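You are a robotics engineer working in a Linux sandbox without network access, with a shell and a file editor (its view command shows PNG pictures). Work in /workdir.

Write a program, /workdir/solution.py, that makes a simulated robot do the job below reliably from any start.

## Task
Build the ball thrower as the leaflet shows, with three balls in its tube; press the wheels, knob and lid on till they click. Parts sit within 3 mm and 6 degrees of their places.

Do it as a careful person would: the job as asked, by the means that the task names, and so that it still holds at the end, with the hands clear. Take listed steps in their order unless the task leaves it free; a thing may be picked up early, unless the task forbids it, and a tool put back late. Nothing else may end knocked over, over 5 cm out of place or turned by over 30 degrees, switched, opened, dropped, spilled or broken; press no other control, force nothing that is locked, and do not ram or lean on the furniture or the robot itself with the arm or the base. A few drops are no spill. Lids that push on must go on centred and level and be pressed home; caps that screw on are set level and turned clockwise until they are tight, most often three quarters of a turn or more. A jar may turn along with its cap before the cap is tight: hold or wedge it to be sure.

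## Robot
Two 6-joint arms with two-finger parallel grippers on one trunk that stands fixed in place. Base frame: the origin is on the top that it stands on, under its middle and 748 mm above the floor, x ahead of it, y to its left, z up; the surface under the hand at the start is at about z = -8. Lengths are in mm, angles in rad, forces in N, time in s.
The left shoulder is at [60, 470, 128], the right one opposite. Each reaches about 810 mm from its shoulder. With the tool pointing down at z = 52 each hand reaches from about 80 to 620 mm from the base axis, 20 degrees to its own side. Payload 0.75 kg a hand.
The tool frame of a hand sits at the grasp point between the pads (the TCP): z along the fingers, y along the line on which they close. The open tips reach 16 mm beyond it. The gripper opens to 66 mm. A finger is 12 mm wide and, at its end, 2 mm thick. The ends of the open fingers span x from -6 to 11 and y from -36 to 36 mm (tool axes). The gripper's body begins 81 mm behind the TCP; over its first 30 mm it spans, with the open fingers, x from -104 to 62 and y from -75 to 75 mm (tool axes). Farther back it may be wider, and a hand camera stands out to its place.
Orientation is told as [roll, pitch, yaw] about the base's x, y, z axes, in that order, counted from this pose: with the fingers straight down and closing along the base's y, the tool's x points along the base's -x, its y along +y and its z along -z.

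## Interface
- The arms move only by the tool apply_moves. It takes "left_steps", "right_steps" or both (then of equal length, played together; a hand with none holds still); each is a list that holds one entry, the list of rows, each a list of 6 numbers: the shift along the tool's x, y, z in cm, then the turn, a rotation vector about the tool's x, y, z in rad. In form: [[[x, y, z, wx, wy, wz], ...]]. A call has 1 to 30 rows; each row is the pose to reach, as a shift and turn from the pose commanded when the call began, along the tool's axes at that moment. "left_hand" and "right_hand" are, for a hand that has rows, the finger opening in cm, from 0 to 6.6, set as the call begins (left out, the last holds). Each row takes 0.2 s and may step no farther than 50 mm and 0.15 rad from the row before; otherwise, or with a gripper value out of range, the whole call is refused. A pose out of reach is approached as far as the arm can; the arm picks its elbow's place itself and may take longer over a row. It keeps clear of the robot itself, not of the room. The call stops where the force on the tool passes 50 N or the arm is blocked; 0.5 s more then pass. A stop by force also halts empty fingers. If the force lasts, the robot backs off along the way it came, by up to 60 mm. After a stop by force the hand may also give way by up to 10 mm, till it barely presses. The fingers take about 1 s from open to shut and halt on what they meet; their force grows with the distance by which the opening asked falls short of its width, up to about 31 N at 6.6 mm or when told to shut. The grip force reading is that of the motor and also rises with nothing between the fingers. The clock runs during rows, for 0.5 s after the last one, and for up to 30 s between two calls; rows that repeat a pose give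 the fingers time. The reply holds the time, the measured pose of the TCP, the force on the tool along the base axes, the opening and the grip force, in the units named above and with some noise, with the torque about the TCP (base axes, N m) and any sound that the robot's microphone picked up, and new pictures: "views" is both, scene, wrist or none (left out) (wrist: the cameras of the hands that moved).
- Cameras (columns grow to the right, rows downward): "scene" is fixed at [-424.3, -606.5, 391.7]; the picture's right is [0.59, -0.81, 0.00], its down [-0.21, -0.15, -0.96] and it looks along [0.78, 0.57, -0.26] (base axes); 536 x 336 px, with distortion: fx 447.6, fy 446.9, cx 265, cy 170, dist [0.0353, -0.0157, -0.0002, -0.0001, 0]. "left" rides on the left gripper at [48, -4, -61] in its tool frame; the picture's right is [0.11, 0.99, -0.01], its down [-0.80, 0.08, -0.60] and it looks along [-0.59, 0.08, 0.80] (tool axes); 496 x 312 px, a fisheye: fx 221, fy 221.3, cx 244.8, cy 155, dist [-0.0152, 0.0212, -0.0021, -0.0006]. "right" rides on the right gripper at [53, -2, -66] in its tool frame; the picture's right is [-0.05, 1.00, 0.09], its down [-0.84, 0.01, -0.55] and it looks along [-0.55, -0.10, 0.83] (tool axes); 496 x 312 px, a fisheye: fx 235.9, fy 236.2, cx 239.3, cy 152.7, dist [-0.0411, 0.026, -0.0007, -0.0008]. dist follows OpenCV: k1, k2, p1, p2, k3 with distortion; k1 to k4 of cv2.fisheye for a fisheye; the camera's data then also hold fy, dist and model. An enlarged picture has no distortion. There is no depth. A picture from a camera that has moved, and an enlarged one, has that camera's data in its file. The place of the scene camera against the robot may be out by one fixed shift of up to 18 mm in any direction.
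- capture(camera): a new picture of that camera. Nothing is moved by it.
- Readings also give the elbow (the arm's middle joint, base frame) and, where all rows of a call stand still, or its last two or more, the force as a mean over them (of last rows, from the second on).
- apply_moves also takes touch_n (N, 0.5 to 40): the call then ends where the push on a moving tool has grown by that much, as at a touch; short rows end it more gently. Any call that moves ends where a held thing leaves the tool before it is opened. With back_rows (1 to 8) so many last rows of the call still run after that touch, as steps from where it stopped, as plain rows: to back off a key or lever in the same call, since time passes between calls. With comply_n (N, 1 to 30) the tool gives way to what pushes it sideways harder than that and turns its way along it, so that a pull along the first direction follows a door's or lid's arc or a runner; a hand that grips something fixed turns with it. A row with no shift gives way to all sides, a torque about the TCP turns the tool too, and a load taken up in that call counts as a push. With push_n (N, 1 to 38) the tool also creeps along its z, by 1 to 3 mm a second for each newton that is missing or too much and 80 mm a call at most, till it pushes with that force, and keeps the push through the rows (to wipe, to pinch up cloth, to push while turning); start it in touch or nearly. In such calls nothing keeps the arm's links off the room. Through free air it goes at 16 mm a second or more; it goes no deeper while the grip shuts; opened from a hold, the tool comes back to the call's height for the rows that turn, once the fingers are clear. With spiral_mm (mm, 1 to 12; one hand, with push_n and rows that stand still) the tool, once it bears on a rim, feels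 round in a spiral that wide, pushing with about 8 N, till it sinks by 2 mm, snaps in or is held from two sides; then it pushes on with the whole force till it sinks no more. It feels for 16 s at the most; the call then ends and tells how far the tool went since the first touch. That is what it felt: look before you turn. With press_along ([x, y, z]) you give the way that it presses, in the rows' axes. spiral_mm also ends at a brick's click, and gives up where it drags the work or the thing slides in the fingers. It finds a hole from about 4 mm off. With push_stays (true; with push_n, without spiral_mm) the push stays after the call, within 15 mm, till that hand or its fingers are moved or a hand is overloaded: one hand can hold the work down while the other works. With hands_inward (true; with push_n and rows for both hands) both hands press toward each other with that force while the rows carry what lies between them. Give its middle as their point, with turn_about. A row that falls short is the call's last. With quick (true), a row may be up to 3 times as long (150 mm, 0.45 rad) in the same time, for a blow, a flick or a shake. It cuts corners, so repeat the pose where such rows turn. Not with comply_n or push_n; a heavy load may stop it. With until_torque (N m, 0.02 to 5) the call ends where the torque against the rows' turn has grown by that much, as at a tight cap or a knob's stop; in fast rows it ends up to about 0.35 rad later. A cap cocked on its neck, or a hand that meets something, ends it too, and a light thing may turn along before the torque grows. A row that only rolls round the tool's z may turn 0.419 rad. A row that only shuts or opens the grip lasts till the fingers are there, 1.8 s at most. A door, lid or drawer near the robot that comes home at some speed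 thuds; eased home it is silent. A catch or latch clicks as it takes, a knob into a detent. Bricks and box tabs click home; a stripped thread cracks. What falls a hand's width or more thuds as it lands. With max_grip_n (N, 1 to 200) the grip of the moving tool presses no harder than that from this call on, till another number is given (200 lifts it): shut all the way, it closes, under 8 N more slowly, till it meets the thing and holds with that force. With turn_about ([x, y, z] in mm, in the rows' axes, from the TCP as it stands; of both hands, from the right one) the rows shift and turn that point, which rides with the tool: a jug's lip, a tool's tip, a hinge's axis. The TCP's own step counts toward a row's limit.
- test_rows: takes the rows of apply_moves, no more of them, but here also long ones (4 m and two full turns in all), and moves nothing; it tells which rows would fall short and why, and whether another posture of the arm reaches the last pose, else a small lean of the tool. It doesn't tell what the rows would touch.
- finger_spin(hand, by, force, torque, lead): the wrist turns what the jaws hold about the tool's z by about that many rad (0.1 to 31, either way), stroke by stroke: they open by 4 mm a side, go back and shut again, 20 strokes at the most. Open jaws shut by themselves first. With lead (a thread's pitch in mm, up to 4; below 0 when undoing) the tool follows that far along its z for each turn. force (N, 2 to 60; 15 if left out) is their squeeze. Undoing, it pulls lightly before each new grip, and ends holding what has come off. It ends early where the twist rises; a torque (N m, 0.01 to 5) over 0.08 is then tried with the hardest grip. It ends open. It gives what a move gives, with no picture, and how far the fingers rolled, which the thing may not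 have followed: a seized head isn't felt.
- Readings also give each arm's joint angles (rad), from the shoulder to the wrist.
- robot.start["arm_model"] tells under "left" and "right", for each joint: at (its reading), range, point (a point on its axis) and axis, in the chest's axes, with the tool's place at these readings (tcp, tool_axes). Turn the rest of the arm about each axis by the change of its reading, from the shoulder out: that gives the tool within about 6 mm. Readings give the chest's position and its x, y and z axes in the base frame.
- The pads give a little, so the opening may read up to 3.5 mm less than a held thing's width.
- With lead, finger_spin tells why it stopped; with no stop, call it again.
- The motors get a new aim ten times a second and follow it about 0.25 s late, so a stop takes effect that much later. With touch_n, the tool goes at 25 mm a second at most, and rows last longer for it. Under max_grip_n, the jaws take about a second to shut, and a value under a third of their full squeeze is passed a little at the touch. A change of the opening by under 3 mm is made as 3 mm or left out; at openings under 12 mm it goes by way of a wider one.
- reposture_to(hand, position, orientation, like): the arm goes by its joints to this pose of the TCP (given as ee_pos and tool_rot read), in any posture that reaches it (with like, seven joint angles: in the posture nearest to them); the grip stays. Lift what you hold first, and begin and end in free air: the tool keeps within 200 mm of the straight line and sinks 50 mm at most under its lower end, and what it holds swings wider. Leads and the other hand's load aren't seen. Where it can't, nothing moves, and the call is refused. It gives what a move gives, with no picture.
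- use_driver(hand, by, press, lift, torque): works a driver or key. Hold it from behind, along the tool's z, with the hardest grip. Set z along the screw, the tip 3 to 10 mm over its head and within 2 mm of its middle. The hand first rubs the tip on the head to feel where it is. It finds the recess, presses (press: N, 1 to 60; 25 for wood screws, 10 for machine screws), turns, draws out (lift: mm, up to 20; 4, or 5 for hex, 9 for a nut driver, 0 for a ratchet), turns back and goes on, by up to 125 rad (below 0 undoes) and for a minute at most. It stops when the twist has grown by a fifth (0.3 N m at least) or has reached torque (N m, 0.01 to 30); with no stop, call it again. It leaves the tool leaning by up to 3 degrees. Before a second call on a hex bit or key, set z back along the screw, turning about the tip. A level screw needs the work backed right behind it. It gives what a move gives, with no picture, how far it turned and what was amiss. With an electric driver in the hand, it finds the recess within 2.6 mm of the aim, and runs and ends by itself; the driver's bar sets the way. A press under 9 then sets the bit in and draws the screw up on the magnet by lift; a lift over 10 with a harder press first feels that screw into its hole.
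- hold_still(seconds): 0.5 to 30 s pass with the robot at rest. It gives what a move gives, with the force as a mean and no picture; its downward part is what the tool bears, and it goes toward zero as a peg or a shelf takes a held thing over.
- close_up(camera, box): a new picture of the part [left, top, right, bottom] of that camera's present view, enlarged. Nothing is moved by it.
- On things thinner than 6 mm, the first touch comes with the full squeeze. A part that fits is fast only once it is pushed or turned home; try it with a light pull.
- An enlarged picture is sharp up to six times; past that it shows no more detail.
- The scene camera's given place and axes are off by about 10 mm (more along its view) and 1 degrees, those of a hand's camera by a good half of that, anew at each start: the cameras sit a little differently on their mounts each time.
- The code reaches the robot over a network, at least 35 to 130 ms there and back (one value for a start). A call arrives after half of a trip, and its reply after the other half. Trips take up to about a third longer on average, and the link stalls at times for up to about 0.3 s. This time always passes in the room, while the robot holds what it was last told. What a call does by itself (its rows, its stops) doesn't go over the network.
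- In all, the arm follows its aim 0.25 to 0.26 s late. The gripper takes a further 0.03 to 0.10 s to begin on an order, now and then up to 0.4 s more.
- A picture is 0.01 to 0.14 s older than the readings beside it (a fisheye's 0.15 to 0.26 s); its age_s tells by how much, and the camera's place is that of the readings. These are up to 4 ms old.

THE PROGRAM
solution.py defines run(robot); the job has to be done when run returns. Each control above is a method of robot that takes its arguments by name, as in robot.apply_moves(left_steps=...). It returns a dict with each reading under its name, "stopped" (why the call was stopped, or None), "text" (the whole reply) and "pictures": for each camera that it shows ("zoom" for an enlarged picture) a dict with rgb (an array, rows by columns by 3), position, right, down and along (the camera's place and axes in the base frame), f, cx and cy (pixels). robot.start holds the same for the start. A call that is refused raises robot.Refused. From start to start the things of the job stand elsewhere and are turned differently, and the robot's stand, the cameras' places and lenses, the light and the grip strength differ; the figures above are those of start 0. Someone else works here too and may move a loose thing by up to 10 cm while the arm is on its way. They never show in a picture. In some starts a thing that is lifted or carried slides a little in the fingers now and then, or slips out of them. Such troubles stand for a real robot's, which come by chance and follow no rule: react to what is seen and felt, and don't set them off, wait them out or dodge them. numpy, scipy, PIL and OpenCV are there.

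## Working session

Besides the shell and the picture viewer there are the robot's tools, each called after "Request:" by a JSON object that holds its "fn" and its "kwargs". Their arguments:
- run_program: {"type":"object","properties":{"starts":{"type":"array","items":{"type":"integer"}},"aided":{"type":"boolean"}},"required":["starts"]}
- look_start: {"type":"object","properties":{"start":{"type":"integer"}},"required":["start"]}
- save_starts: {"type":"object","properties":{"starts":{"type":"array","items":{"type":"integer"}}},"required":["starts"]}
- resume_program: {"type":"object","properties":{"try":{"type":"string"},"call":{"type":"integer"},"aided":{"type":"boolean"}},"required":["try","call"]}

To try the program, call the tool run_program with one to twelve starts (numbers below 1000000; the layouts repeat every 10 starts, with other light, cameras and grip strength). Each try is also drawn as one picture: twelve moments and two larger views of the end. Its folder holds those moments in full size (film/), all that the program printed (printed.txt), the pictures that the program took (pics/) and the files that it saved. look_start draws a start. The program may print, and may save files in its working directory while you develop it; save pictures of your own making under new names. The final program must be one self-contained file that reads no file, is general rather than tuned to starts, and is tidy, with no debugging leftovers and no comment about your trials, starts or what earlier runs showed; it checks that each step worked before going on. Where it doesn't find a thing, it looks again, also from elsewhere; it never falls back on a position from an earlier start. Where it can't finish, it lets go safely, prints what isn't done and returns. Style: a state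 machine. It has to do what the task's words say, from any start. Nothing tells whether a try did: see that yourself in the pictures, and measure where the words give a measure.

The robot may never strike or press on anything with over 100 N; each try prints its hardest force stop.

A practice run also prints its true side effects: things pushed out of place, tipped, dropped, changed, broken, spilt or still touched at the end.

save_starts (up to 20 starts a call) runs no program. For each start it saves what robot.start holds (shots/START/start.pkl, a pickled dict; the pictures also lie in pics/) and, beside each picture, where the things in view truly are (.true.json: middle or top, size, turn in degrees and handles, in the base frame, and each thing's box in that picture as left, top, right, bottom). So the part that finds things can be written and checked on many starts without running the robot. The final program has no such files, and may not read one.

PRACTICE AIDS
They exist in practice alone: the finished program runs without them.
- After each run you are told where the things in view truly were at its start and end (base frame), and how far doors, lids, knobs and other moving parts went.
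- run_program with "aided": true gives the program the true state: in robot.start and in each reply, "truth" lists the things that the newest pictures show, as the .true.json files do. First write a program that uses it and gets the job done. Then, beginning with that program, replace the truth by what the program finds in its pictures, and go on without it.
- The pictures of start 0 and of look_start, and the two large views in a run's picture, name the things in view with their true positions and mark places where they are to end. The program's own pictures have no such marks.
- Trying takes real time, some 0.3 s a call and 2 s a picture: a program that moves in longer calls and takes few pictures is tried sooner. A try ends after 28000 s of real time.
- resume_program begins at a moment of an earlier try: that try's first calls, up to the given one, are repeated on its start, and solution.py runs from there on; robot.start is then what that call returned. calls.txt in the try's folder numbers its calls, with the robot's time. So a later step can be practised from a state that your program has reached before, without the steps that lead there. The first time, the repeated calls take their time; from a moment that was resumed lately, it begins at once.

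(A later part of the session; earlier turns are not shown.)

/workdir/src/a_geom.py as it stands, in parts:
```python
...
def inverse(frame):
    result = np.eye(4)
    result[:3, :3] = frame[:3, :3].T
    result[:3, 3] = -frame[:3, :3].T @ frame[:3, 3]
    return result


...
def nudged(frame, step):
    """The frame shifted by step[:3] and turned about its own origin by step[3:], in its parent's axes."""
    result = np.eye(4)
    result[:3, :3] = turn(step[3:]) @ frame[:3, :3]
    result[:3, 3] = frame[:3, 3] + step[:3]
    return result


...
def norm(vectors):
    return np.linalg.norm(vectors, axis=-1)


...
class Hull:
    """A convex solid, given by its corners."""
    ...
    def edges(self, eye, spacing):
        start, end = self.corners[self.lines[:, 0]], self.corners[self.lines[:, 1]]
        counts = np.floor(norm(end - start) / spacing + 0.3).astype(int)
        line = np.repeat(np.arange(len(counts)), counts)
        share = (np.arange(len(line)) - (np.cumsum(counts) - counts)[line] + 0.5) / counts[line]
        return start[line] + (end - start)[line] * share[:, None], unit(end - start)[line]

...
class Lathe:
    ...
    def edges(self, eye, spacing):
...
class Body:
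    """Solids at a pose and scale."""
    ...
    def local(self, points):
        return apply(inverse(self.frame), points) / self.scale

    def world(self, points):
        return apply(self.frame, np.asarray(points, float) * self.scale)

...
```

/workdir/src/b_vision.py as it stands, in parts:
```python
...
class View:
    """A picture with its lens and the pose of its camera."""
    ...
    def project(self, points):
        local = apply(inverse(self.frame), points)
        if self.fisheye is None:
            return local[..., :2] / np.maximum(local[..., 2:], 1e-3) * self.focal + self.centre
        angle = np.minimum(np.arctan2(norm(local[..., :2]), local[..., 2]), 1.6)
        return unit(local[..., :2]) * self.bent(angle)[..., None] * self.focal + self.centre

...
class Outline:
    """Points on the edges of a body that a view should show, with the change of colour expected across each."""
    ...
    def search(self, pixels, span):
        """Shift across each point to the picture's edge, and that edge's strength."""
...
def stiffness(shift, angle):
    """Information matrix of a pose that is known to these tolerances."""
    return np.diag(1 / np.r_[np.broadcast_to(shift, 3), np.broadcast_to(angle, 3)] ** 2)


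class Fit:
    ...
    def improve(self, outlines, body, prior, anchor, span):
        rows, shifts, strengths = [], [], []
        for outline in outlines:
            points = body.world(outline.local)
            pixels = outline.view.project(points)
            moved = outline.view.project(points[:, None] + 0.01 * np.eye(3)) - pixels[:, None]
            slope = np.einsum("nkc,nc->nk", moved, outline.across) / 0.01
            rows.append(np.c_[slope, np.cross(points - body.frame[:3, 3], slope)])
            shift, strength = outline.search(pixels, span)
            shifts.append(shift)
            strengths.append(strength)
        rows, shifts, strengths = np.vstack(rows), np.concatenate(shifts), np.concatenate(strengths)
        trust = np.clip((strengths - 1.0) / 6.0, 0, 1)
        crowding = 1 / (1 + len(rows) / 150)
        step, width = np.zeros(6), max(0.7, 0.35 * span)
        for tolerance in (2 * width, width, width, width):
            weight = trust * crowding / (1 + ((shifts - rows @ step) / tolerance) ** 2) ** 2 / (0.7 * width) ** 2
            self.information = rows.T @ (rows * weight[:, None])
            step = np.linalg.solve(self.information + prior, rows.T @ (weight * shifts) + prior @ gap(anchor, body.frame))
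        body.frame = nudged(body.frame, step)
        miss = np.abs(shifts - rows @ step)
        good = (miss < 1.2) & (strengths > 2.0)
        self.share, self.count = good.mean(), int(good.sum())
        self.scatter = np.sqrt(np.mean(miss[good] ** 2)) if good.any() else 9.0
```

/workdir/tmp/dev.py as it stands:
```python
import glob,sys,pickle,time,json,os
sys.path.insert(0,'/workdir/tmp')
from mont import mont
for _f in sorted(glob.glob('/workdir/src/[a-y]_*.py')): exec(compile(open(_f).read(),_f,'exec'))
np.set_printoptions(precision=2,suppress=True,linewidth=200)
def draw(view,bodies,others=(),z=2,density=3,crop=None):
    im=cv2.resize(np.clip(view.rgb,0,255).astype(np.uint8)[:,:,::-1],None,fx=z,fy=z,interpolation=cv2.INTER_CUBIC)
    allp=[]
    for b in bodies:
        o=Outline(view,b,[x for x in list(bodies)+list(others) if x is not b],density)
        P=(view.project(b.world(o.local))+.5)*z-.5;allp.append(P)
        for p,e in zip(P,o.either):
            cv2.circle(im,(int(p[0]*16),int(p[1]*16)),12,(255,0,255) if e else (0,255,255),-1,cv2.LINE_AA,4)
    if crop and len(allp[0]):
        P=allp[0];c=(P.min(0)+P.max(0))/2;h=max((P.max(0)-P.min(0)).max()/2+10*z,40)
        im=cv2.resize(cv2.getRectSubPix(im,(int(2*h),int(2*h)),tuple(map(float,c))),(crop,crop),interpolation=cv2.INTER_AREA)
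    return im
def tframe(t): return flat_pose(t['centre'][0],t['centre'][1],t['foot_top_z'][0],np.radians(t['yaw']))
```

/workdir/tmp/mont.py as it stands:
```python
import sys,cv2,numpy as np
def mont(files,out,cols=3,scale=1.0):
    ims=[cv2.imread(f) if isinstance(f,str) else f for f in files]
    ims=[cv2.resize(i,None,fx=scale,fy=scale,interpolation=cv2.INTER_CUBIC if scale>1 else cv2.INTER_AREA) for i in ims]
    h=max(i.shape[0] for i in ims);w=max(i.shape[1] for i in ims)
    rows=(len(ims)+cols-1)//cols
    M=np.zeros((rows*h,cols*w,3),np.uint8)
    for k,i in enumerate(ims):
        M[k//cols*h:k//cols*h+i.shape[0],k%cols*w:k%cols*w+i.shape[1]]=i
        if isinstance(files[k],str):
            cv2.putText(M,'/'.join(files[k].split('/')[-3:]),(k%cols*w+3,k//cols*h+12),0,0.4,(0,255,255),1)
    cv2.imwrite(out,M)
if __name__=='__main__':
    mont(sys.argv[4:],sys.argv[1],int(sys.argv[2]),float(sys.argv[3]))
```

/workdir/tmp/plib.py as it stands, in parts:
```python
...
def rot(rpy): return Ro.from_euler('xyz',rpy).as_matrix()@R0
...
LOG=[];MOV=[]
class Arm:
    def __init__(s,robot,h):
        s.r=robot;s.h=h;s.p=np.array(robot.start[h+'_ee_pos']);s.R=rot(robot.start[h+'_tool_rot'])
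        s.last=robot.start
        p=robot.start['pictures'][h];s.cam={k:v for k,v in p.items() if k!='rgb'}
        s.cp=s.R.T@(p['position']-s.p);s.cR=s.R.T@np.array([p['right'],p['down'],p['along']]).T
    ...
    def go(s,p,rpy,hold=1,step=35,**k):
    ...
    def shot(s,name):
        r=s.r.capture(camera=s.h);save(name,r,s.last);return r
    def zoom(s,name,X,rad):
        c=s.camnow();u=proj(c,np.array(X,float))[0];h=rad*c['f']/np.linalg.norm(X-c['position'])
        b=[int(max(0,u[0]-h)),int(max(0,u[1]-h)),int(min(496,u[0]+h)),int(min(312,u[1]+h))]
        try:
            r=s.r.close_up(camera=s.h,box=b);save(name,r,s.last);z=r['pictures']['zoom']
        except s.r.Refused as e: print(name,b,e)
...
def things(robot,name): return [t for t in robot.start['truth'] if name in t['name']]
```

View /workdir/tmp/m.png

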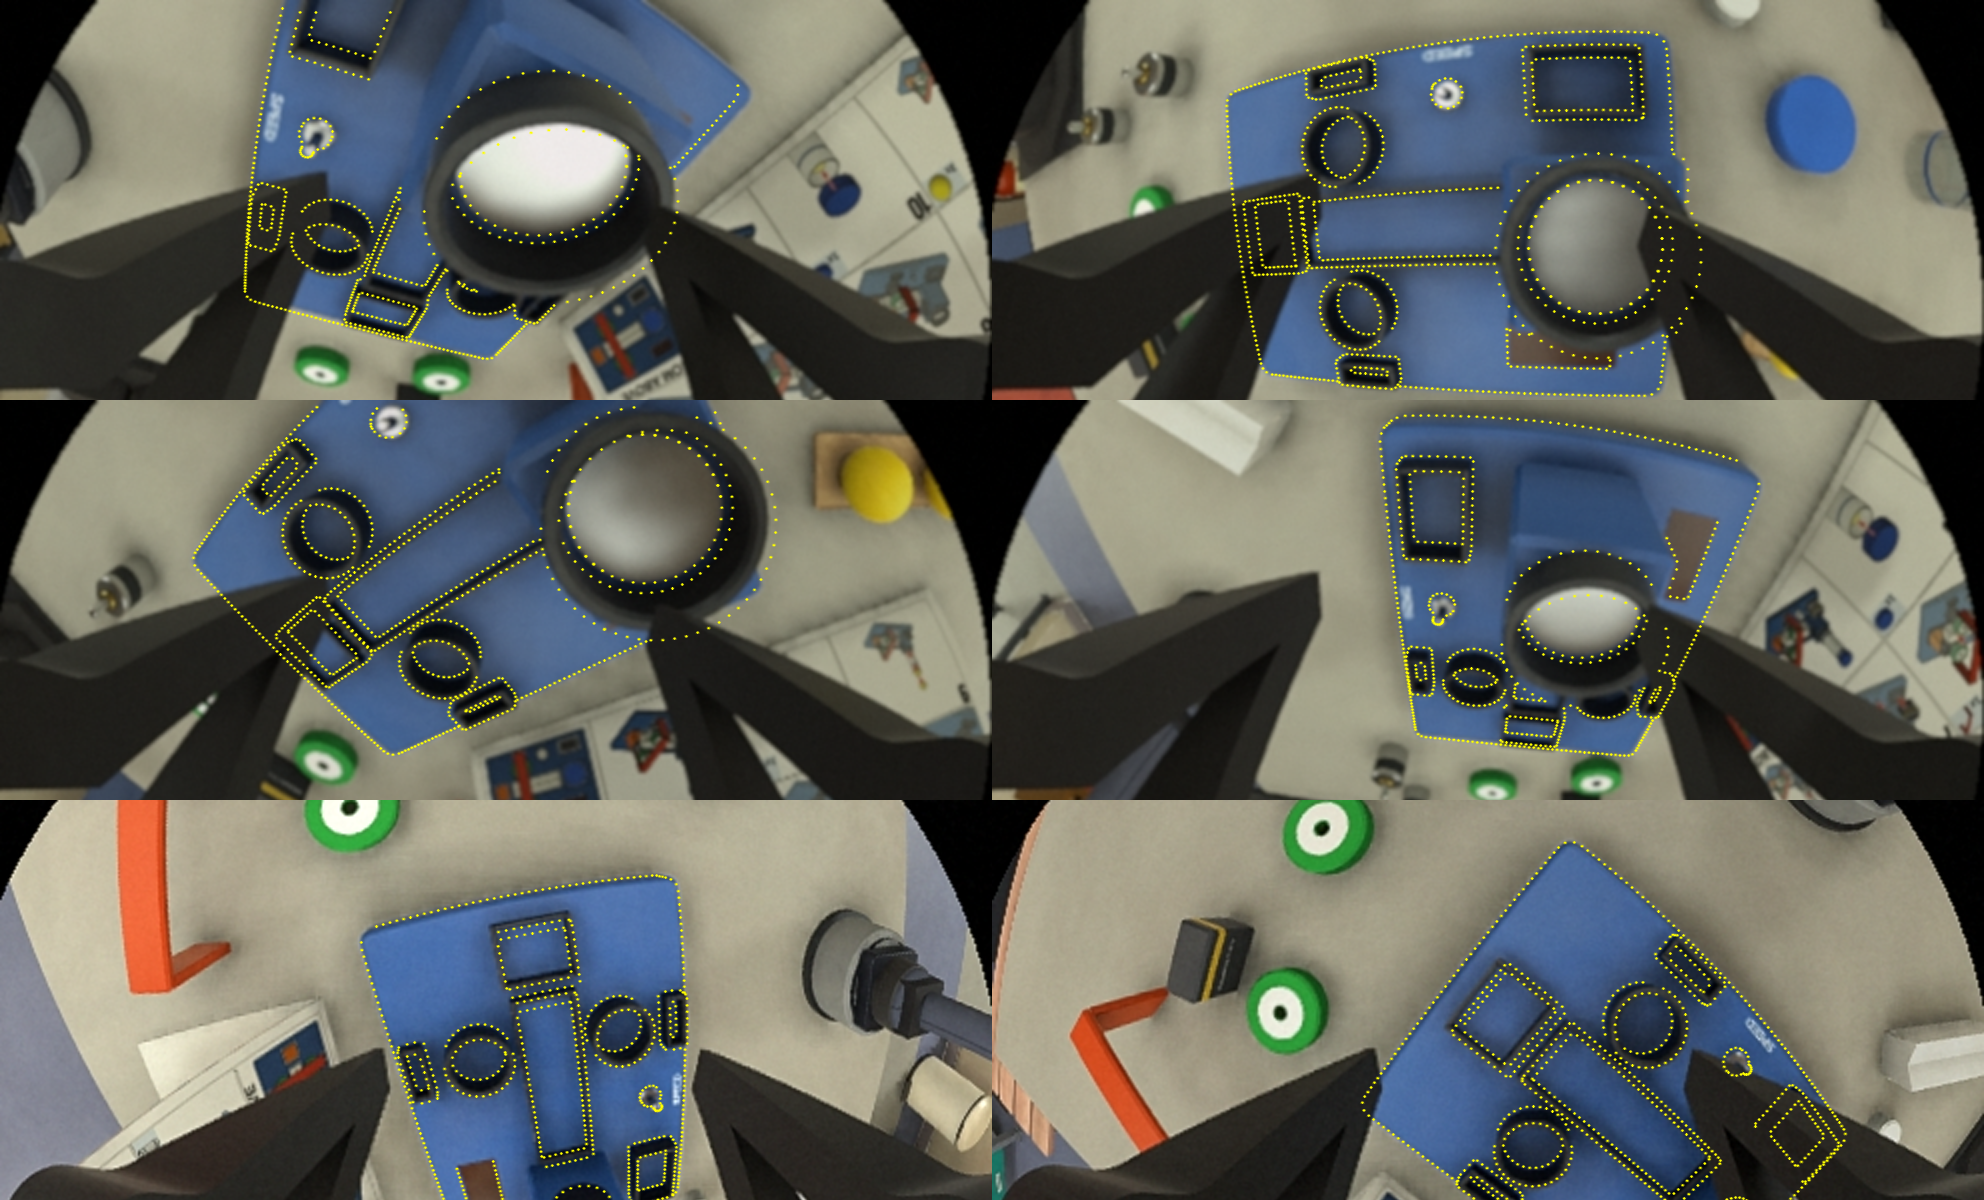

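```bash
cd /workdir; cat >> tmp/dev.py <<'E'
from scipy.spatial.transform import Rotation as Ro
def toolpose(r,h):
    T=np.eye(4);T[:3,:3]=Ro.from_euler('xyz',r[h+'_tool_rot']).as_matrix()@np.diag([-1,1,-1.]);T[:3,3]=r[h+'_ee_pos'];return T
def paramfit(build,P,items,free,spans,sig=3.,verbose=True,density=5):
    """items: dicts with views, body, prior, anchor, others, arg"""
    P=dict(P);P0=dict(P)
    for span in spans:
        n=len(free);H=np.eye(n)/sig**2;g=np.array([(P0[k]-P[k])/sig**2 for k in free]);back=[];cache={};allr=[]
        for it in items:
            arg=it.get('arg',())
            if arg not in cache: cache[arg]=(build(P,*arg),[build({**P,k:P[k]+1e-6} ,*arg) for k in free])
            S,SP=cache[arg];b=it['body'];b.solids=S;A=[];B=[];sh=[];st=[]
            for vi,v in enumerate(it['views']):
                o=Outline(v,b,it['others'][vi] if 'others' in it else (),density)
                if len(o.local)<5: continue
                sp=density*max(norm(v.eye-b.frame[:3,3]),60)/v.focal[0]/b.scale;le=b.local(v.eye)
                pts=b.world(o.local);px=v.project(pts)
                slope=np.einsum('nkc,nc->nk',v.project(pts[:,None]+.01*np.eye(3))-px[:,None],o.across)/.01
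                E0=[s.edges(le,sp)[0] for s in S];cols=[]
                for Sp in SP:
                    E=[]
                    for s0,s,e0 in zip(S,Sp,E0):
                        same=all(np.array_equal(getattr(s,a,0),getattr(s0,a,0)) for a in('corners','rings','origin','radius'))
                        e=e0 if same else s.edges(le,sp)[0]
                        E.append(e if e.shape==e0.shape else e0)
                    d=(np.vstack(E)[o.index]-o.local)/1e-6;d[norm(d)>50]=0
                    cols.append(((d*b.scale@b.frame[:3,:3].T)*slope).sum(1))
                A.append(np.c_[slope,np.cross(pts-b.frame[:3,3],slope)]);B.append(np.array(cols).T);s_,t_=o.search(px,span);sh.append(s_);st.append(t_)
            if not A: continue
            A=np.vstack(A);B=np.vstack(B);sh=np.concatenate(sh);st=np.concatenate(st)
            w=np.clip((st-1)/6,0,1)/(1+(sh/max(.8,.5*span))**2)**2/max(1,.3*span)**2;allr.append(sh[st>3])
            Haa=A.T@(A*w[:,None])+it['prior'];Hab=A.T@(B*w[:,None]);ga=A.T@(w*sh)+it['prior']@gap(it['anchor'],b.frame)
            Hi=np.linalg.inv(Haa);H+=B.T@(B*w[:,None])-Hab.T@Hi@Hab;g+=B.T@(w*sh)-Hab.T@Hi@ga;back.append((b,Hi,Hab,ga))
        d=np.linalg.solve(H,g)
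        for k,x in zip(free,d): P[k]+=x
        for b,Hi,Hab,ga in back: b.frame=nudged(b.frame,Hi@(ga-Hab@d))
        allr=np.concatenate(allr)
        if verbose: print(span,'med',np.median(np.abs(allr)).round(3),'in1',(np.abs(allr)<1).mean().round(3),flush=True)
    sd=np.sqrt(np.diag(np.linalg.inv(H)))
    print(', '.join(f'{k}={P[k]:.2f}'+(f'(±{s:.1f})' if s>.15 else '') for k,s in zip(free,sd)))
    for it in items: it['body'].solids=build(P,*it.get('arg',()))
    return P
E
cat > tmp/fingerfit.py <<'E'
from dev import *
F0=dict(a0=-5,a1=7,b0=-5,b1=7,yi=0.5,yo=2.5,f0=-19,f1=21,Yi=4,Yo=15,zt=16,za=0)
def fingers(P,w):
    S=[]
    for s,(x0,x1) in((-1,(P['a0'],P['a1'])),(1,(P['b0'],P['b1']))):
        d=(x0+x1-P['a0']-P['a1'])/2
        S.append(Hull([(x,s*(w/2+y),P['zt']+s*P['za']) for x in(x0,x1) for y in(P['yi'],P['yo'])]+[(x+d,s*(w/2+y),-30) for x in(P['f0'],P['f1']) for y in(P['Yi'],P['Yo'])],'finger'))
    return S
def roots(w):
    return [Hull([(x,s*(w/2+y),z) for z,xs,ys in((-24,(-21,23),(2,16)),(-45,(-29,31),(3,22)),(-75,(-25,27),(5,23))) for x in xs for y in ys],'finger') for s in(-1,1)]
if __name__=='__main__':
    items=[]
    for s in range(20):
        d=pickle.load(open(f'shots/{s}/start.pkl','rb'))
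        for h in('left','right'):
            v=View(d['pictures'][h]);v.frame=inverse(toolpose(d,h))@v.told
            b=Body(fingers(F0,66),np.eye(4));r=Body(roots(66),np.eye(4))
            Fit([v],b,stiffness(3.5,.006),[r],spans=(25,15,8,5))
            r.frame=b.frame
            items.append(dict(views=[v],body=b,prior=stiffness(3.5,.006),anchor=np.eye(4),others=[[r]],arg=(66,)))
    P=paramfit(fingers,F0,items,[k for k in F0 if k not in('zt','yi')],(8,6,4,3,2,2))
    G=np.array([gap(it['body'].frame,np.eye(4)) for it in items])*[1,1,1,57,57,57];print(G.mean(0),G.std(0))
    mont([draw(it['views'][0],[it['body'],it['others'][0][0]],z=1,density=5) for it in items[:12]],'tmp/m.png',4)
    pickle.dump(P,open('tmp/F.pkl','wb'))
E
python3 tmp/fingerfit.py
```

```text
8 med 0.369 in1 0.686
6 med 0.229 in1 0.823
4 med 0.153 in1 0.935
3 med 0.106 in1 0.955
2 med 0.091 in1 0.971
2 med 0.088 in1 0.972
a0=-3.28(±0.5), a1=6.85(±0.5), b0=-3.14(±0.5), b1=6.87(±0.5), yo=2.13(±0.2), f0=-18.68(±0.7), f1=16.44(±0.6), Yi=4.47(±0.3), Yo=21.04(±0.7), za=-0.07
[-0.03  1.36  2.64  0.05  0.   -0.03] [5.22 3.29 5.54 0.16 0.19 0.27]
```

View /workdir/tmp/m.png

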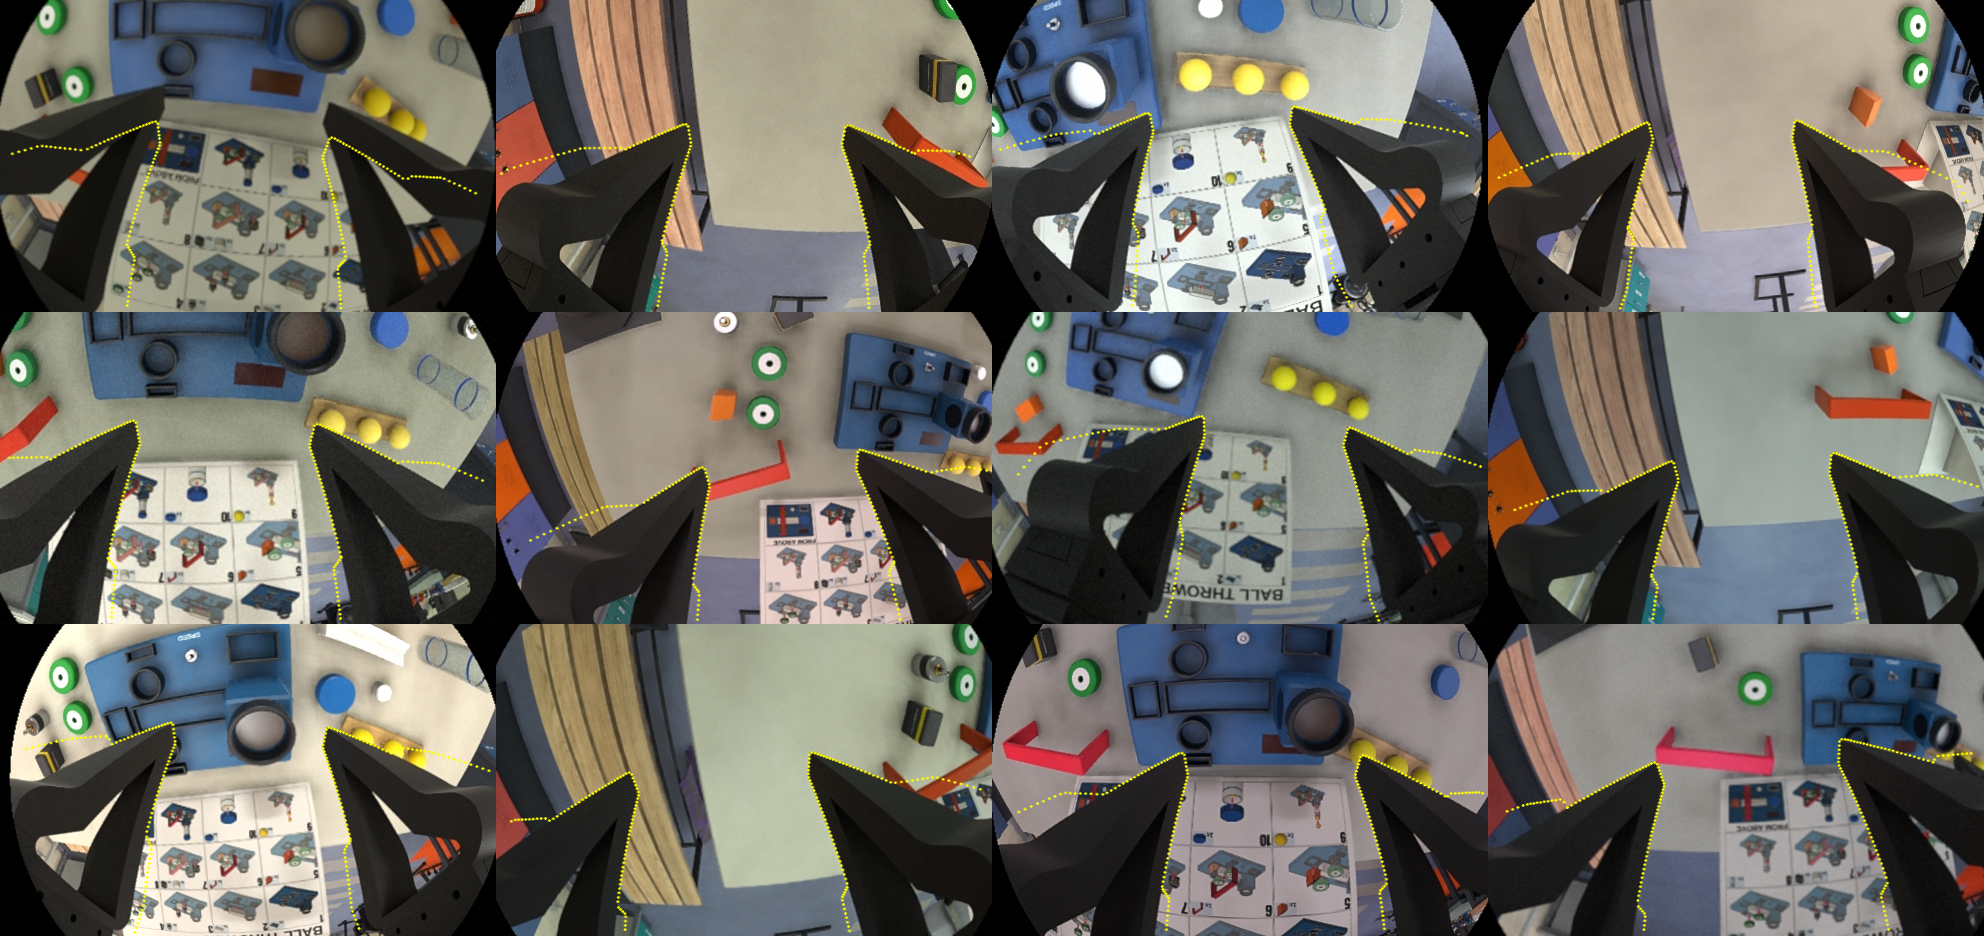

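```bash
cd /workdir; cat tmp/plib.py - > solution.py <<'E'
def reach(p,R,sg):
    while np.linalg.norm(p-R[:,2]*200-[60,470*sg,128])>575: p[:2]+=(np.array([60,470*sg])-p[:2])*0.03
    return p
def run(robot):
    L=Arm(robot,'left');Rr=Arm(robot,'right')
    print(robot.test_rows(left_steps=[[[0,0,0,0,0,0],[-10,0,0,0,0,0],[-20,0,0,0,0,0],[-30,0,0,0,0,0]]]))
    rng=np.random.default_rng(int(abs(L.p[1])))
    B=np.array(things(robot,'base')[0]['centre']);B[2]=15
    for A,sg in [(L,1),(Rr,-1)]:
        for i,w in enumerate([6.6,4.5,2.5,0.5,6.6]):
            A.go([330,sg*450,250],[0,0.2,0],hold=6,**{A.h+'_hand':w})
            if i<4: A.shot(f'f{A.h}{i}')
    for A,sg in [(L,1),(Rr,-1)]:
        for k,t in enumerate(robot.start['truth']):
            X=np.array(t['centre'])
            if (X[1]-B[1])*sg>0 and t['name'].split()[-1] not in('base','leaflet','ball'):
                for i in range(2):
                    az=np.arctan2(X[1]-470*sg,X[0]-60);pitch=rng.uniform(-.5,.1);yaw=az+rng.uniform(-1.3,1.3)
                    R=rot([0,pitch,yaw]);d=R@np.array([-np.sin(0.3),0,np.cos(0.3)]);p=X-d*270-R@A.cp;p[2]=max(p[2],185);p=reach(p,R,sg)
                    if np.linalg.norm((p-R[:,2]*200-[60,470*sg,128])[:2])<140 or np.hypot(p[0],p[1])<190 or p[0]>440: continue
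                    A.go(p,[0,pitch,yaw],hold=2);n=f"p{t['name'].split()[-1]}_{k}_{i}";A.shot(n);A.zoom('z'+n,X,max(t['size'])*.5+35)
        A.go([280,sg*200,240],[0,0,0])
        for i in range(22):
            X=B+[rng.uniform(-60,40),sg*rng.uniform(-20,110),0]
            dist=rng.uniform(270,370) if i<12 else rng.uniform(330,450);pitch=rng.uniform(-.3,.3) if i<12 else rng.uniform(-.6,-.1);yaw=-sg*(rng.uniform(-.6,1.7) if i<12 else rng.uniform(.7,2))
            R=rot([0,pitch,yaw]);a=.3 if i<12 else .6;d=R@np.array([-np.sin(a),0,np.cos(a)]);p=X-d*dist-R@A.cp
            p[2]=max(p[2],185);rpy=[rng.uniform(-.25,.1)*sg,pitch,yaw];p[0]=np.clip(p[0],170,430)
            A.go(reach(p,rot(rpy),sg),rpy,hold=2);A.shot(f'{A.h}{i:02d}')
        rpy=[0,0,-sg*.8];p=reach(np.array([B[0]-60,B[1]+sg*70,175.]),rot(rpy),sg)-[10,-10*sg,0]
        A.go(p,rpy,hold=2);k=0
        for ax in range(3):
            for s in [1.5]*6+[-1.5]*6:
                p=p.copy();p[ax]+=s;A.go(p,rpy,hold=1);A.shot(f's{A.h}{k:02d}');k+=1
        A.go([280,sg*200,240],[0,0,0]);A.go([330,sg*450,250],[0,0,0])
    pickle.dump((LOG,MOV,robot.start),open('log.pkl','wb'))
E
sed -i "s/        cv2.imwrite(f'{name}.png'.*/        pass/" solution.py; df -h /workdir
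```

```text
Filesystem      Size  Used Avail Use% Mounted on
/dev/vda        252G  1.6G   80G   2% /
```

Request:
{"fn": "run_program", "kwargs": {"starts": [1,4,7], "aided": true}}

```text
start 1: the program ran to its end; ended at 267 s after 307 calls; force stops 0; side effects: none; picture: runs/006_start1/film.png
truly, at the start (base frame, mm): thrower base middle [342.0, 44.0, 62.0], turned -88.0 degrees; white ball chute middle [174.0, 281.0, 16.0], turned -94.0 degrees; wheel motor middle [184.0, -56.0, 27.0], turned -82.0 degrees; wheel motor middle [199.0, -125.0, 27.0], turned -107.0 degrees; orange ramp middle [458.0, -252.0, 24.0], turned -96.0 degrees; red wheel guard middle [543.0, -209.0, 42.0], turned -2.0 degrees; battery pack middle [96.0, 317.0, 23.0], turned -64.0 degrees; clear feed tube middle [260.0, 420.0, 64.0], turned -107.0 degrees; yellow practice ball middle [386.0, 379.0, 28.0], turned -98.0 degrees; yellow practice ball middle [376.0, 310.0, 28.0], turned -101.0 degrees; yellow practice ball middle [367.0, 241.0, 28.0], turned 136.0 degrees; green throwing wheel middle [316.0, -179.0, 5.0], turned -124.0 degrees; green throwing wheel middle [390.0, -149.0, 5.0], turned -76.0 degrees; white speed knob middle [280.0, 263.0, 6.0], turned -99.0 degrees; blue tube lid middle [285.0, 329.0, 6.0], turned -93.0 degrees; ball holder middle [376.0, 310.0, 3.0], turned -98.0 degrees
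truly, at the end (base frame, mm): thrower base middle [342.0, 44.0, 62.0], turned -88.0 degrees; white ball chute middle [174.0, 281.0, 16.0], turned -94.0 degrees; wheel motor middle [184.0, -56.0, 27.0], turned -82.0 degrees; wheel motor middle [199.0, -125.0, 27.0], turned -107.0 degrees; orange ramp middle [458.0, -252.0, 24.0], turned -96.0 degrees; red wheel guard middle [543.0, -209.0, 42.0], turned -2.0 degrees; battery pack middle [96.0, 317.0, 23.0], turned -64.0 degrees; clear feed tube middle [260.0, 420.0, 64.0], turned -107.0 degrees; yellow practice ball middle [386.0, 379.0, 28.0], turned -98.0 degrees; yellow practice ball middle [376.0, 310.0, 28.0], turned -101.0 degrees; yellow practice ball middle [367.0, 241.0, 28.0], turned 136.0 degrees; green throwing wheel middle [316.0, -179.0, 5.0], turned -124.0 degrees; green throwing wheel middle [390.0, -149.0, 5.0], turned -76.0 degrees; white speed knob middle [280.0, 263.0, 6.0], turned -99.0 degrees; blue tube lid middle [285.0, 329.0, 6.0], turned -93.0 degrees; ball holder middle [376.0, 310.0, 3.0], turned -98.0 degrees
osture reaches the last pose from here)', 'left hand would fall short': 'row 4 (row 4: the arm is stretched; short by 99.0 mm and 0.0 rad; no clear posture reaches the last pose from here)', 'truth': [{'name': 'thrower base', 'centre': [342.0, 44.0, 62.0], 'size': [283.0, 210.0, 132.0], 'yaw': -88.0, 'tilt': 0, 'foot_top_z': [-4.0, 128.0]}, {'name': 'white ball chute', 'centre': [174.0, 281.0, 16.0], 'size': [126.0, 36.0, 41.0], 'yaw': -94.0, 'tilt': 0, 'foot_top_z': [-4.0, 37.0]}, {'name': 'wheel motor', 'centre': [184.0, -56.0, 27.0], 'size': [36.0, 36.0, 63.0], 'yaw': -82.0, 'tilt': 0, 'foot_top_z': [-4.0, 59.0]}, {'name': 'wheel motor', 'centre': [199.0, -125.0, 27.0], 'size':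 [36.0, 36.0, 63.0], 'yaw': -107.0, 'tilt': 0, 'foot_top_z': [-4.0, 59.0]}, {'name': 'orange ramp', 'centre': [458.0, -252.0, 24.0], 'size': [34.0, 42.0, 57.0], 'yaw': -96.0, 'tilt': 0, 'foot_top_z': [-4.0, 53.0]}, {'name': 'red wheel guard', 'centre': [543.0, -209.0, 42.0], 'size': [31.0, 191.0, 91.0], 'yaw': -2.0, 'tilt': 0, 'foot_top_z': [-4.0, 87.0]}, {'name': 'battery pack', 'centre': [96.0, 317.0, 23.0], 'size': [50.0, 29.0, 55.0], 'yaw': -64.0, 'tilt': 0, 'foot_top_z': [-4.0, 50.0]}, {'name': 'clear feed tube', 'centre': [260.0, 420.0, 64.0], 'size': [51.0, 51.0, 136.0], 'yaw': -107.0, 'tilt': 0, 'foot_top_z': [-4.0, 132.0]}, {'name': 'yellow practice ball', 'centre': [386.0, 379.0, 28.0], 'size': [42.0, 42.0, 42.0], 'yaw': -98.0, 'tilt': 0, 'foot_top_z': [7.0, 49.0]}, {'name': 'yellow practice ball', 'centre': [376.0, 310.0, 28.0], 'size': [42.0, 42.0, 42.0], 'yaw': -101.0, 'tilt': 0, 'foot_top_z': [7.0, 49.0]}, {'name': 'yellow practice ball', 'centre': [367.0, 241.0, 28.0], 'size': [42.0, 42.0, 42.0], 'yaw': 136.0, 'tilt': 0, 'foot_top_z': [7.0, 49.0]}, {'name': 'green throwing wheel', 'centre': [316.0, -179.0, 5.0], 'size': [59.0, 59.0, 19.0], 'yaw': -124.0, 'tilt': 0, 'foot_top_z': [-4.0, 15.0]}, {'name': 'green throwing wheel', 'centre': [390.0, -149.0, 5.0], 'size': [59.0, 59.0, 19.0], 'yaw': -76.0, 'tilt': 0, 'foot_top_z': [-4.0, 15.0]}, {'name': 'white speed knob', 'centre': [280.0, 263.0, 6.0], 'size': [29.0, 29.0, 21.0], 'yaw': -99.0, 'tilt': 0, 'foot_top_z': [-4.0, 17.0]}, {'name': 'blue tube lid', 'centre': [285.0, 329.0, 6.0], 'size': [60.0, 60.0, 19.0], 'yaw': -93.0, 'tilt': 0, 'foot_top_z': [-4.0, 15.0]}, {'name': 'ball holder', 'centre': [376.0, 310.0, 3.0], 'size': [194.0, 48.0, 14.0], 'yaw': -98.0, 'tilt': 0, 'foot_top_z': [-4.0, 10.0]}], 'pictures':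 {}}

start 4: the program ran to its end; ended at 254 s after 316 calls; force stops 0; side effects: none; picture: runs/006_start4/film.png
truly, at the start (base frame, mm): thrower base middle [374.0, 82.0, 57.0], turned -84.0 degrees; white ball chute middle [267.0, 309.0, 14.0], turned -99.0 degrees; wheel motor middle [165.0, -57.0, 24.0], turned -66.0 degrees; wheel motor middle [356.0, -214.0, 24.0], turned -66.0 degrees; orange ramp middle [162.0, 345.0, 21.0], turned -169.0 degrees; red wheel guard middle [485.0, -167.0, 38.0], turned 23.0 degrees; battery pack middle [433.0, -218.0, 20.0], turned -6.0 degrees; clear feed tube middle [255.0, 444.0, 59.0], turned -84.0 degrees; yellow practice ball middle [457.0, 481.0, 23.0], turned 22.0 degrees; yellow practice ball middle [440.0, 408.0, 23.0], turned 51.0 degrees; yellow practice ball middle [423.0, 335.0, 23.0], turned -69.0 degrees; green throwing wheel middle [295.0, -122.0, 3.0], turned -83.0 degrees; green throwing wheel middle [370.0, -120.0, 3.0], turned -83.0 degrees; white speed knob middle [343.0, 361.0, 4.0], turned -82.0 degrees; blue tube lid middle [357.0, 284.0, 3.0], turned -102.0 degrees; leaflet middle [635.0, 88.0, 118.0], turned -83.0 degrees
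truly, at the end (base frame, mm): thrower base middle [374.0, 82.0, 57.0], turned -84.0 degrees; white ball chute middle [267.0, 309.0, 14.0], turned -99.0 degrees; wheel motor middle [165.0, -57.0, 24.0], turned -66.0 degrees; wheel motor middle [356.0, -214.0, 24.0], turned -66.0 degrees; orange ramp middle [162.0, 345.0, 21.0], turned -169.0 degrees; red wheel guard middle [485.0, -167.0, 38.0], turned 23.0 degrees; battery pack middle [433.0, -218.0, 20.0], turned -6.0 degrees; clear feed tube middle [255.0, 444.0, 59.0], turned -84.0 degrees; yellow practice ball middle [457.0, 481.0, 23.0], turned 22.0 degrees; yellow practice ball middle [440.0, 408.0, 23.0], turned 51.0 degrees; yellow practice ball middle [423.0, 335.0, 23.0], turned -69.0 degrees; green throwing wheel middle [295.0, -122.0, 3.0], turned -83.0 degrees; green throwing wheel middle [370.0, -120.0, 3.0], turned -83.0 degrees; white speed knob middle [343.0, 361.0, 4.0], turned -82.0 degrees; blue tube lid middle [357.0, 284.0, 3.0], turned -102.0 degrees; ball holder middle [440.0, 408.0, 0.0], turned -103.0 degrees
posture reaches the last pose from here)', 'left hand would fall short': 'row 3, 4 (row 3: the arm is stretched; short by 32.0 mm and 0.0 rad; no clear posture reaches the last pose from here)', 'truth': [{'name': 'thrower base', 'centre': [374.0, 82.0, 57.0], 'size': [271.0, 201.0, 127.0], 'yaw': -84.0, 'tilt': 0, 'foot_top_z': [-6.0, 121.0]}, {'name': 'white ball chute', 'centre': [267.0, 309.0, 14.0], 'size': [121.0, 34.0, 39.0], 'yaw': -99.0, 'tilt': 0, 'foot_top_z': [-6.0, 33.0]}, {'name': 'wheel motor', 'centre': [165.0, -57.0, 24.0], 'size': [34.0, 34.0, 60.0], 'yaw': -66.0, 'tilt': 0, 'foot_top_z': [-6.0, 54.0]}, {'name': 'wheel motor', 'centre': [356.0, -214.0, 24.0], 'size':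 [34.0, 34.0, 60.0], 'yaw': -66.0, 'tilt': 0, 'foot_top_z': [-6.0, 54.0]}, {'name': 'orange ramp', 'centre': [162.0, 345.0, 21.0], 'size': [32.0, 40.0, 54.0], 'yaw': -169.0, 'tilt': 0, 'foot_top_z': [-6.0, 48.0]}, {'name': 'red wheel guard', 'centre': [485.0, -167.0, 38.0], 'size': [30.0, 183.0, 87.0], 'yaw': 23.0, 'tilt': 0, 'foot_top_z': [-6.0, 81.0]}, {'name': 'battery pack', 'centre': [433.0, -218.0, 20.0], 'size': [48.0, 28.0, 52.0], 'yaw': -6.0, 'tilt': 0, 'foot_top_z': [-6.0, 46.0]}, {'name': 'clear feed tube', 'centre': [255.0, 444.0, 59.0], 'size': [49.0, 49.0, 131.0], 'yaw': -84.0, 'tilt': 0, 'foot_top_z': [-6.0, 125.0]}, {'name': 'yellow practice ball', 'centre': [457.0, 481.0, 23.0], 'size': [40.0, 40.0, 40.0], 'yaw': 22.0, 'tilt': 0, 'foot_top_z': [3.0, 44.0]}, {'name': 'yellow practice ball', 'centre': [440.0, 408.0, 23.0], 'size': [40.0, 40.0, 40.0], 'yaw': 51.0, 'tilt': 0, 'foot_top_z': [3.0, 44.0]}, {'name': 'yellow practice ball', 'centre': [423.0, 335.0, 23.0], 'size': [40.0, 40.0, 40.0], 'yaw': -69.0, 'tilt': 0, 'foot_top_z': [3.0, 44.0]}, {'name': 'green throwing wheel', 'centre': [295.0, -122.0, 3.0], 'size': [56.0, 56.0, 18.0], 'yaw': -83.0, 'tilt': 0, 'foot_top_z': [-6.0, 12.0]}, {'name': 'green throwing wheel', 'centre': [370.0, -120.0, 3.0], 'size': [56.0, 56.0, 18.0], 'yaw': -83.0, 'tilt': 0, 'foot_top_z': [-6.0, 12.0]}, {'name': 'white speed knob', 'centre': [343.0, 361.0, 4.0], 'size': [28.0, 28.0, 20.0], 'yaw': -82.0, 'tilt': 0, 'foot_top_z': [-6.0, 14.0]}, {'name': 'blue tube lid', 'centre': [357.0, 284.0, 3.0], 'size': [57.0, 57.0, 19.0], 'yaw': -102.0, 'tilt': 0, 'foot_top_z': [-6.0, 13.0]}, {'name': 'leaflet', 'centre': [635.0, 88.0, 118.0], 'size': [391.0, 179.0, 247.0], 'yaw': -83.0, 'tilt': 0, 'foot_top_z': [-6.0, 241.0]}], 'pictures':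 {}}

start 7: the program ran to its end; ended at 270 s after 316 calls; force stops 0; side effects: none; picture: runs/006_start7/film.png
truly, at the start (base frame, mm): thrower base middle [361.0, 104.0, 63.0], turned -90.0 degrees; white ball chute middle [213.0, 352.0, 19.0], turned -59.0 degrees; wheel motor middle [151.0, 49.0, 30.0], turned -107.0 degrees; wheel motor middle [313.0, -209.0, 30.0], turned -128.0 degrees; orange ramp middle [417.0, -176.0, 27.0], turned -64.0 degrees; red wheel guard middle [497.0, -137.0, 43.0], turned 11.0 degrees; battery pack middle [269.0, 500.0, 26.0], turned -126.0 degrees; clear feed tube middle [304.0, 423.0, 65.0], turned -106.0 degrees; yellow practice ball middle [397.0, 452.0, 29.0], turned -74.0 degrees; yellow practice ball middle [418.0, 381.0, 29.0], turned -101.0 degrees; yellow practice ball middle [438.0, 311.0, 29.0], turned -119.0 degrees; green throwing wheel middle [320.0, -120.0, 8.0], turned -80.0 degrees; green throwing wheel middle [394.0, -92.0, 8.0], turned -79.0 degrees; white speed knob middle [335.0, 281.0, 9.0], turned -79.0 degrees; blue tube lid middle [301.0, 338.0, 9.0], turned -80.0 degrees; ball holder middle [418.0, 381.0, 6.0], turned -74.0 degrees
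truly, at the end (base frame, mm): thrower base middle [361.0, 104.0, 63.0], turned -90.0 degrees; white ball chute middle [213.0, 352.0, 19.0], turned -59.0 degrees; wheel motor middle [151.0, 49.0, 30.0], turned -107.0 degrees; wheel motor middle [313.0, -209.0, 30.0], turned -128.0 degrees; orange ramp middle [417.0, -176.0, 27.0], turned -64.0 degrees; red wheel guard middle [497.0, -137.0, 43.0], turned 11.0 degrees; battery pack middle [269.0, 500.0, 26.0], turned -126.0 degrees; clear feed tube middle [304.0, 423.0, 65.0], turned -106.0 degrees; yellow practice ball middle [397.0, 452.0, 29.0], turned -74.0 degrees; yellow practice ball middle [418.0, 381.0, 29.0], turned -101.0 degrees; yellow practice ball middle [438.0, 311.0, 29.0], turned -119.0 degrees; green throwing wheel middle [320.0, -120.0, 8.0], turned -80.0 degrees; green throwing wheel middle [394.0, -92.0, 8.0], turned -79.0 degrees; white speed knob middle [335.0, 281.0, 9.0], turned -79.0 degrees; blue tube lid middle [301.0, 338.0, 9.0], turned -80.0 degrees; ball holder middle [418.0, 381.0, 6.0], turned -74.0 degrees
se from here)', 'left hand would fall short': 'row 3, 4 (row 3: joint 5 at its end (1 is at the shoulder); short by 27.0 mm and 0.0 rad; no clear posture reaches the last pose from here)', 'truth': [{'name': 'thrower base', 'centre': [361.0, 104.0, 63.0], 'size': [272.0, 201.0, 127.0], 'yaw': -90.0, 'tilt': 0, 'foot_top_z': [-1.0, 126.0]}, {'name': 'white ball chute', 'centre': [213.0, 352.0, 19.0], 'size': [121.0, 34.0, 39.0], 'yaw': -59.0, 'tilt': 0, 'foot_top_z': [-1.0, 39.0]}, {'name': 'wheel motor', 'centre': [151.0, 49.0, 30.0], 'size': [34.0, 34.0, 60.0], 'yaw': -107.0, 'tilt': 0, 'foot_top_z': [-1.0, 60.0]}, {'name': 'wheel motor', 'centre': [313.0, -209.0, 30.0], 'size':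 [34.0, 34.0, 60.0], 'yaw': -128.0, 'tilt': 0, 'foot_top_z': [-1.0, 60.0]}, {'name': 'orange ramp', 'centre': [417.0, -176.0, 27.0], 'size': [32.0, 40.0, 54.0], 'yaw': -64.0, 'tilt': 0, 'foot_top_z': [-1.0, 54.0]}, {'name': 'red wheel guard', 'centre': [497.0, -137.0, 43.0], 'size': [30.0, 183.0, 88.0], 'yaw': 11.0, 'tilt': 0, 'foot_top_z': [-1.0, 87.0]}, {'name': 'battery pack', 'centre': [269.0, 500.0, 26.0], 'size': [48.0, 28.0, 52.0], 'yaw': -126.0, 'tilt': 0, 'foot_top_z': [-1.0, 52.0]}, {'name': 'clear feed tube', 'centre': [304.0, 423.0, 65.0], 'size': [49.0, 49.0, 131.0], 'yaw': -106.0, 'tilt': 0, 'foot_top_z': [-1.0, 130.0]}, {'name': 'yellow practice ball', 'centre': [397.0, 452.0, 29.0], 'size': [40.0, 40.0, 40.0], 'yaw': -74.0, 'tilt': 0, 'foot_top_z': [9.0, 49.0]}, {'name': 'yellow practice ball', 'centre': [418.0, 381.0, 29.0], 'size': [40.0, 40.0, 40.0], 'yaw': -101.0, 'tilt': 0, 'foot_top_z': [9.0, 49.0]}, {'name': 'yellow practice ball', 'centre': [438.0, 311.0, 29.0], 'size': [40.0, 40.0, 40.0], 'yaw': -119.0, 'tilt': 0, 'foot_top_z': [9.0, 49.0]}, {'name': 'green throwing wheel', 'centre': [320.0, -120.0, 8.0], 'size': [56.0, 56.0, 18.0], 'yaw': -80.0, 'tilt': 0, 'foot_top_z': [-1.0, 17.0]}, {'name': 'green throwing wheel', 'centre': [394.0, -92.0, 8.0], 'size': [56.0, 56.0, 18.0], 'yaw': -79.0, 'tilt': 0, 'foot_top_z': [-1.0, 17.0]}, {'name': 'white speed knob', 'centre': [335.0, 281.0, 9.0], 'size': [28.0, 28.0, 20.0], 'yaw': -79.0, 'tilt': 0, 'foot_top_z': [-1.0, 19.0]}, {'name': 'blue tube lid', 'centre': [301.0, 338.0, 9.0], 'size': [57.0, 57.0, 19.0], 'yaw': -80.0, 'tilt': 0, 'foot_top_z': [-1.0, 18.0]}, {'name': 'ball holder', 'centre': [418.0, 381.0, 6.0], 'size': [203.0, 51.0, 13.0], 'yaw': -74.0, 'tilt': 0, 'foot_top_z': [-1.0, 12.0]}], 'pictures':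 {}}
```

```bash
cd /workdir; ls runs; du -sh runs/*; ls -la --time-style=full-iso runs/*/log.pkl
```

```text
002_start0
003_start0
004_start0
005_start0
006_start1
006_start4
006_start7
17M	runs/002_start0
24M	runs/003_start0
30M	runs/004_start0
132M	runs/005_start0
118M	runs/006_start1
121M	runs/006_start4
124M	runs/006_start7
-rw-r--r-- 1 agent agent  6861431 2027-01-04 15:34:52.442631064 +0000 runs/002_start0/log.pkl
-rw-r--r-- 1 agent agent 10779535 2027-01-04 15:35:41.798633145 +0000 runs/003_start0/log.pkl
-rw-r--r-- 1 agent agent 14905089 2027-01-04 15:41:03.778646726 +0000 runs/004_start0/log.pkl
-rw-r--r-- 1 agent agent 69882144 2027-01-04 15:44:25.682655242 +0000 runs/005_start0/log.pkl
-rw-r--r-- 1 agent agent 79410281 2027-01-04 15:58:10.882690048 +0000 runs/006_start1/log.pkl
-rw-r--r-- 1 agent agent 83046880 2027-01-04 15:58:12.354690110 +0000 runs/006_start4/log.pkl
-rw-r--r-- 1 agent agent 83049977 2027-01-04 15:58:14.578690203 +0000 runs/006_start7/log.pkl
```

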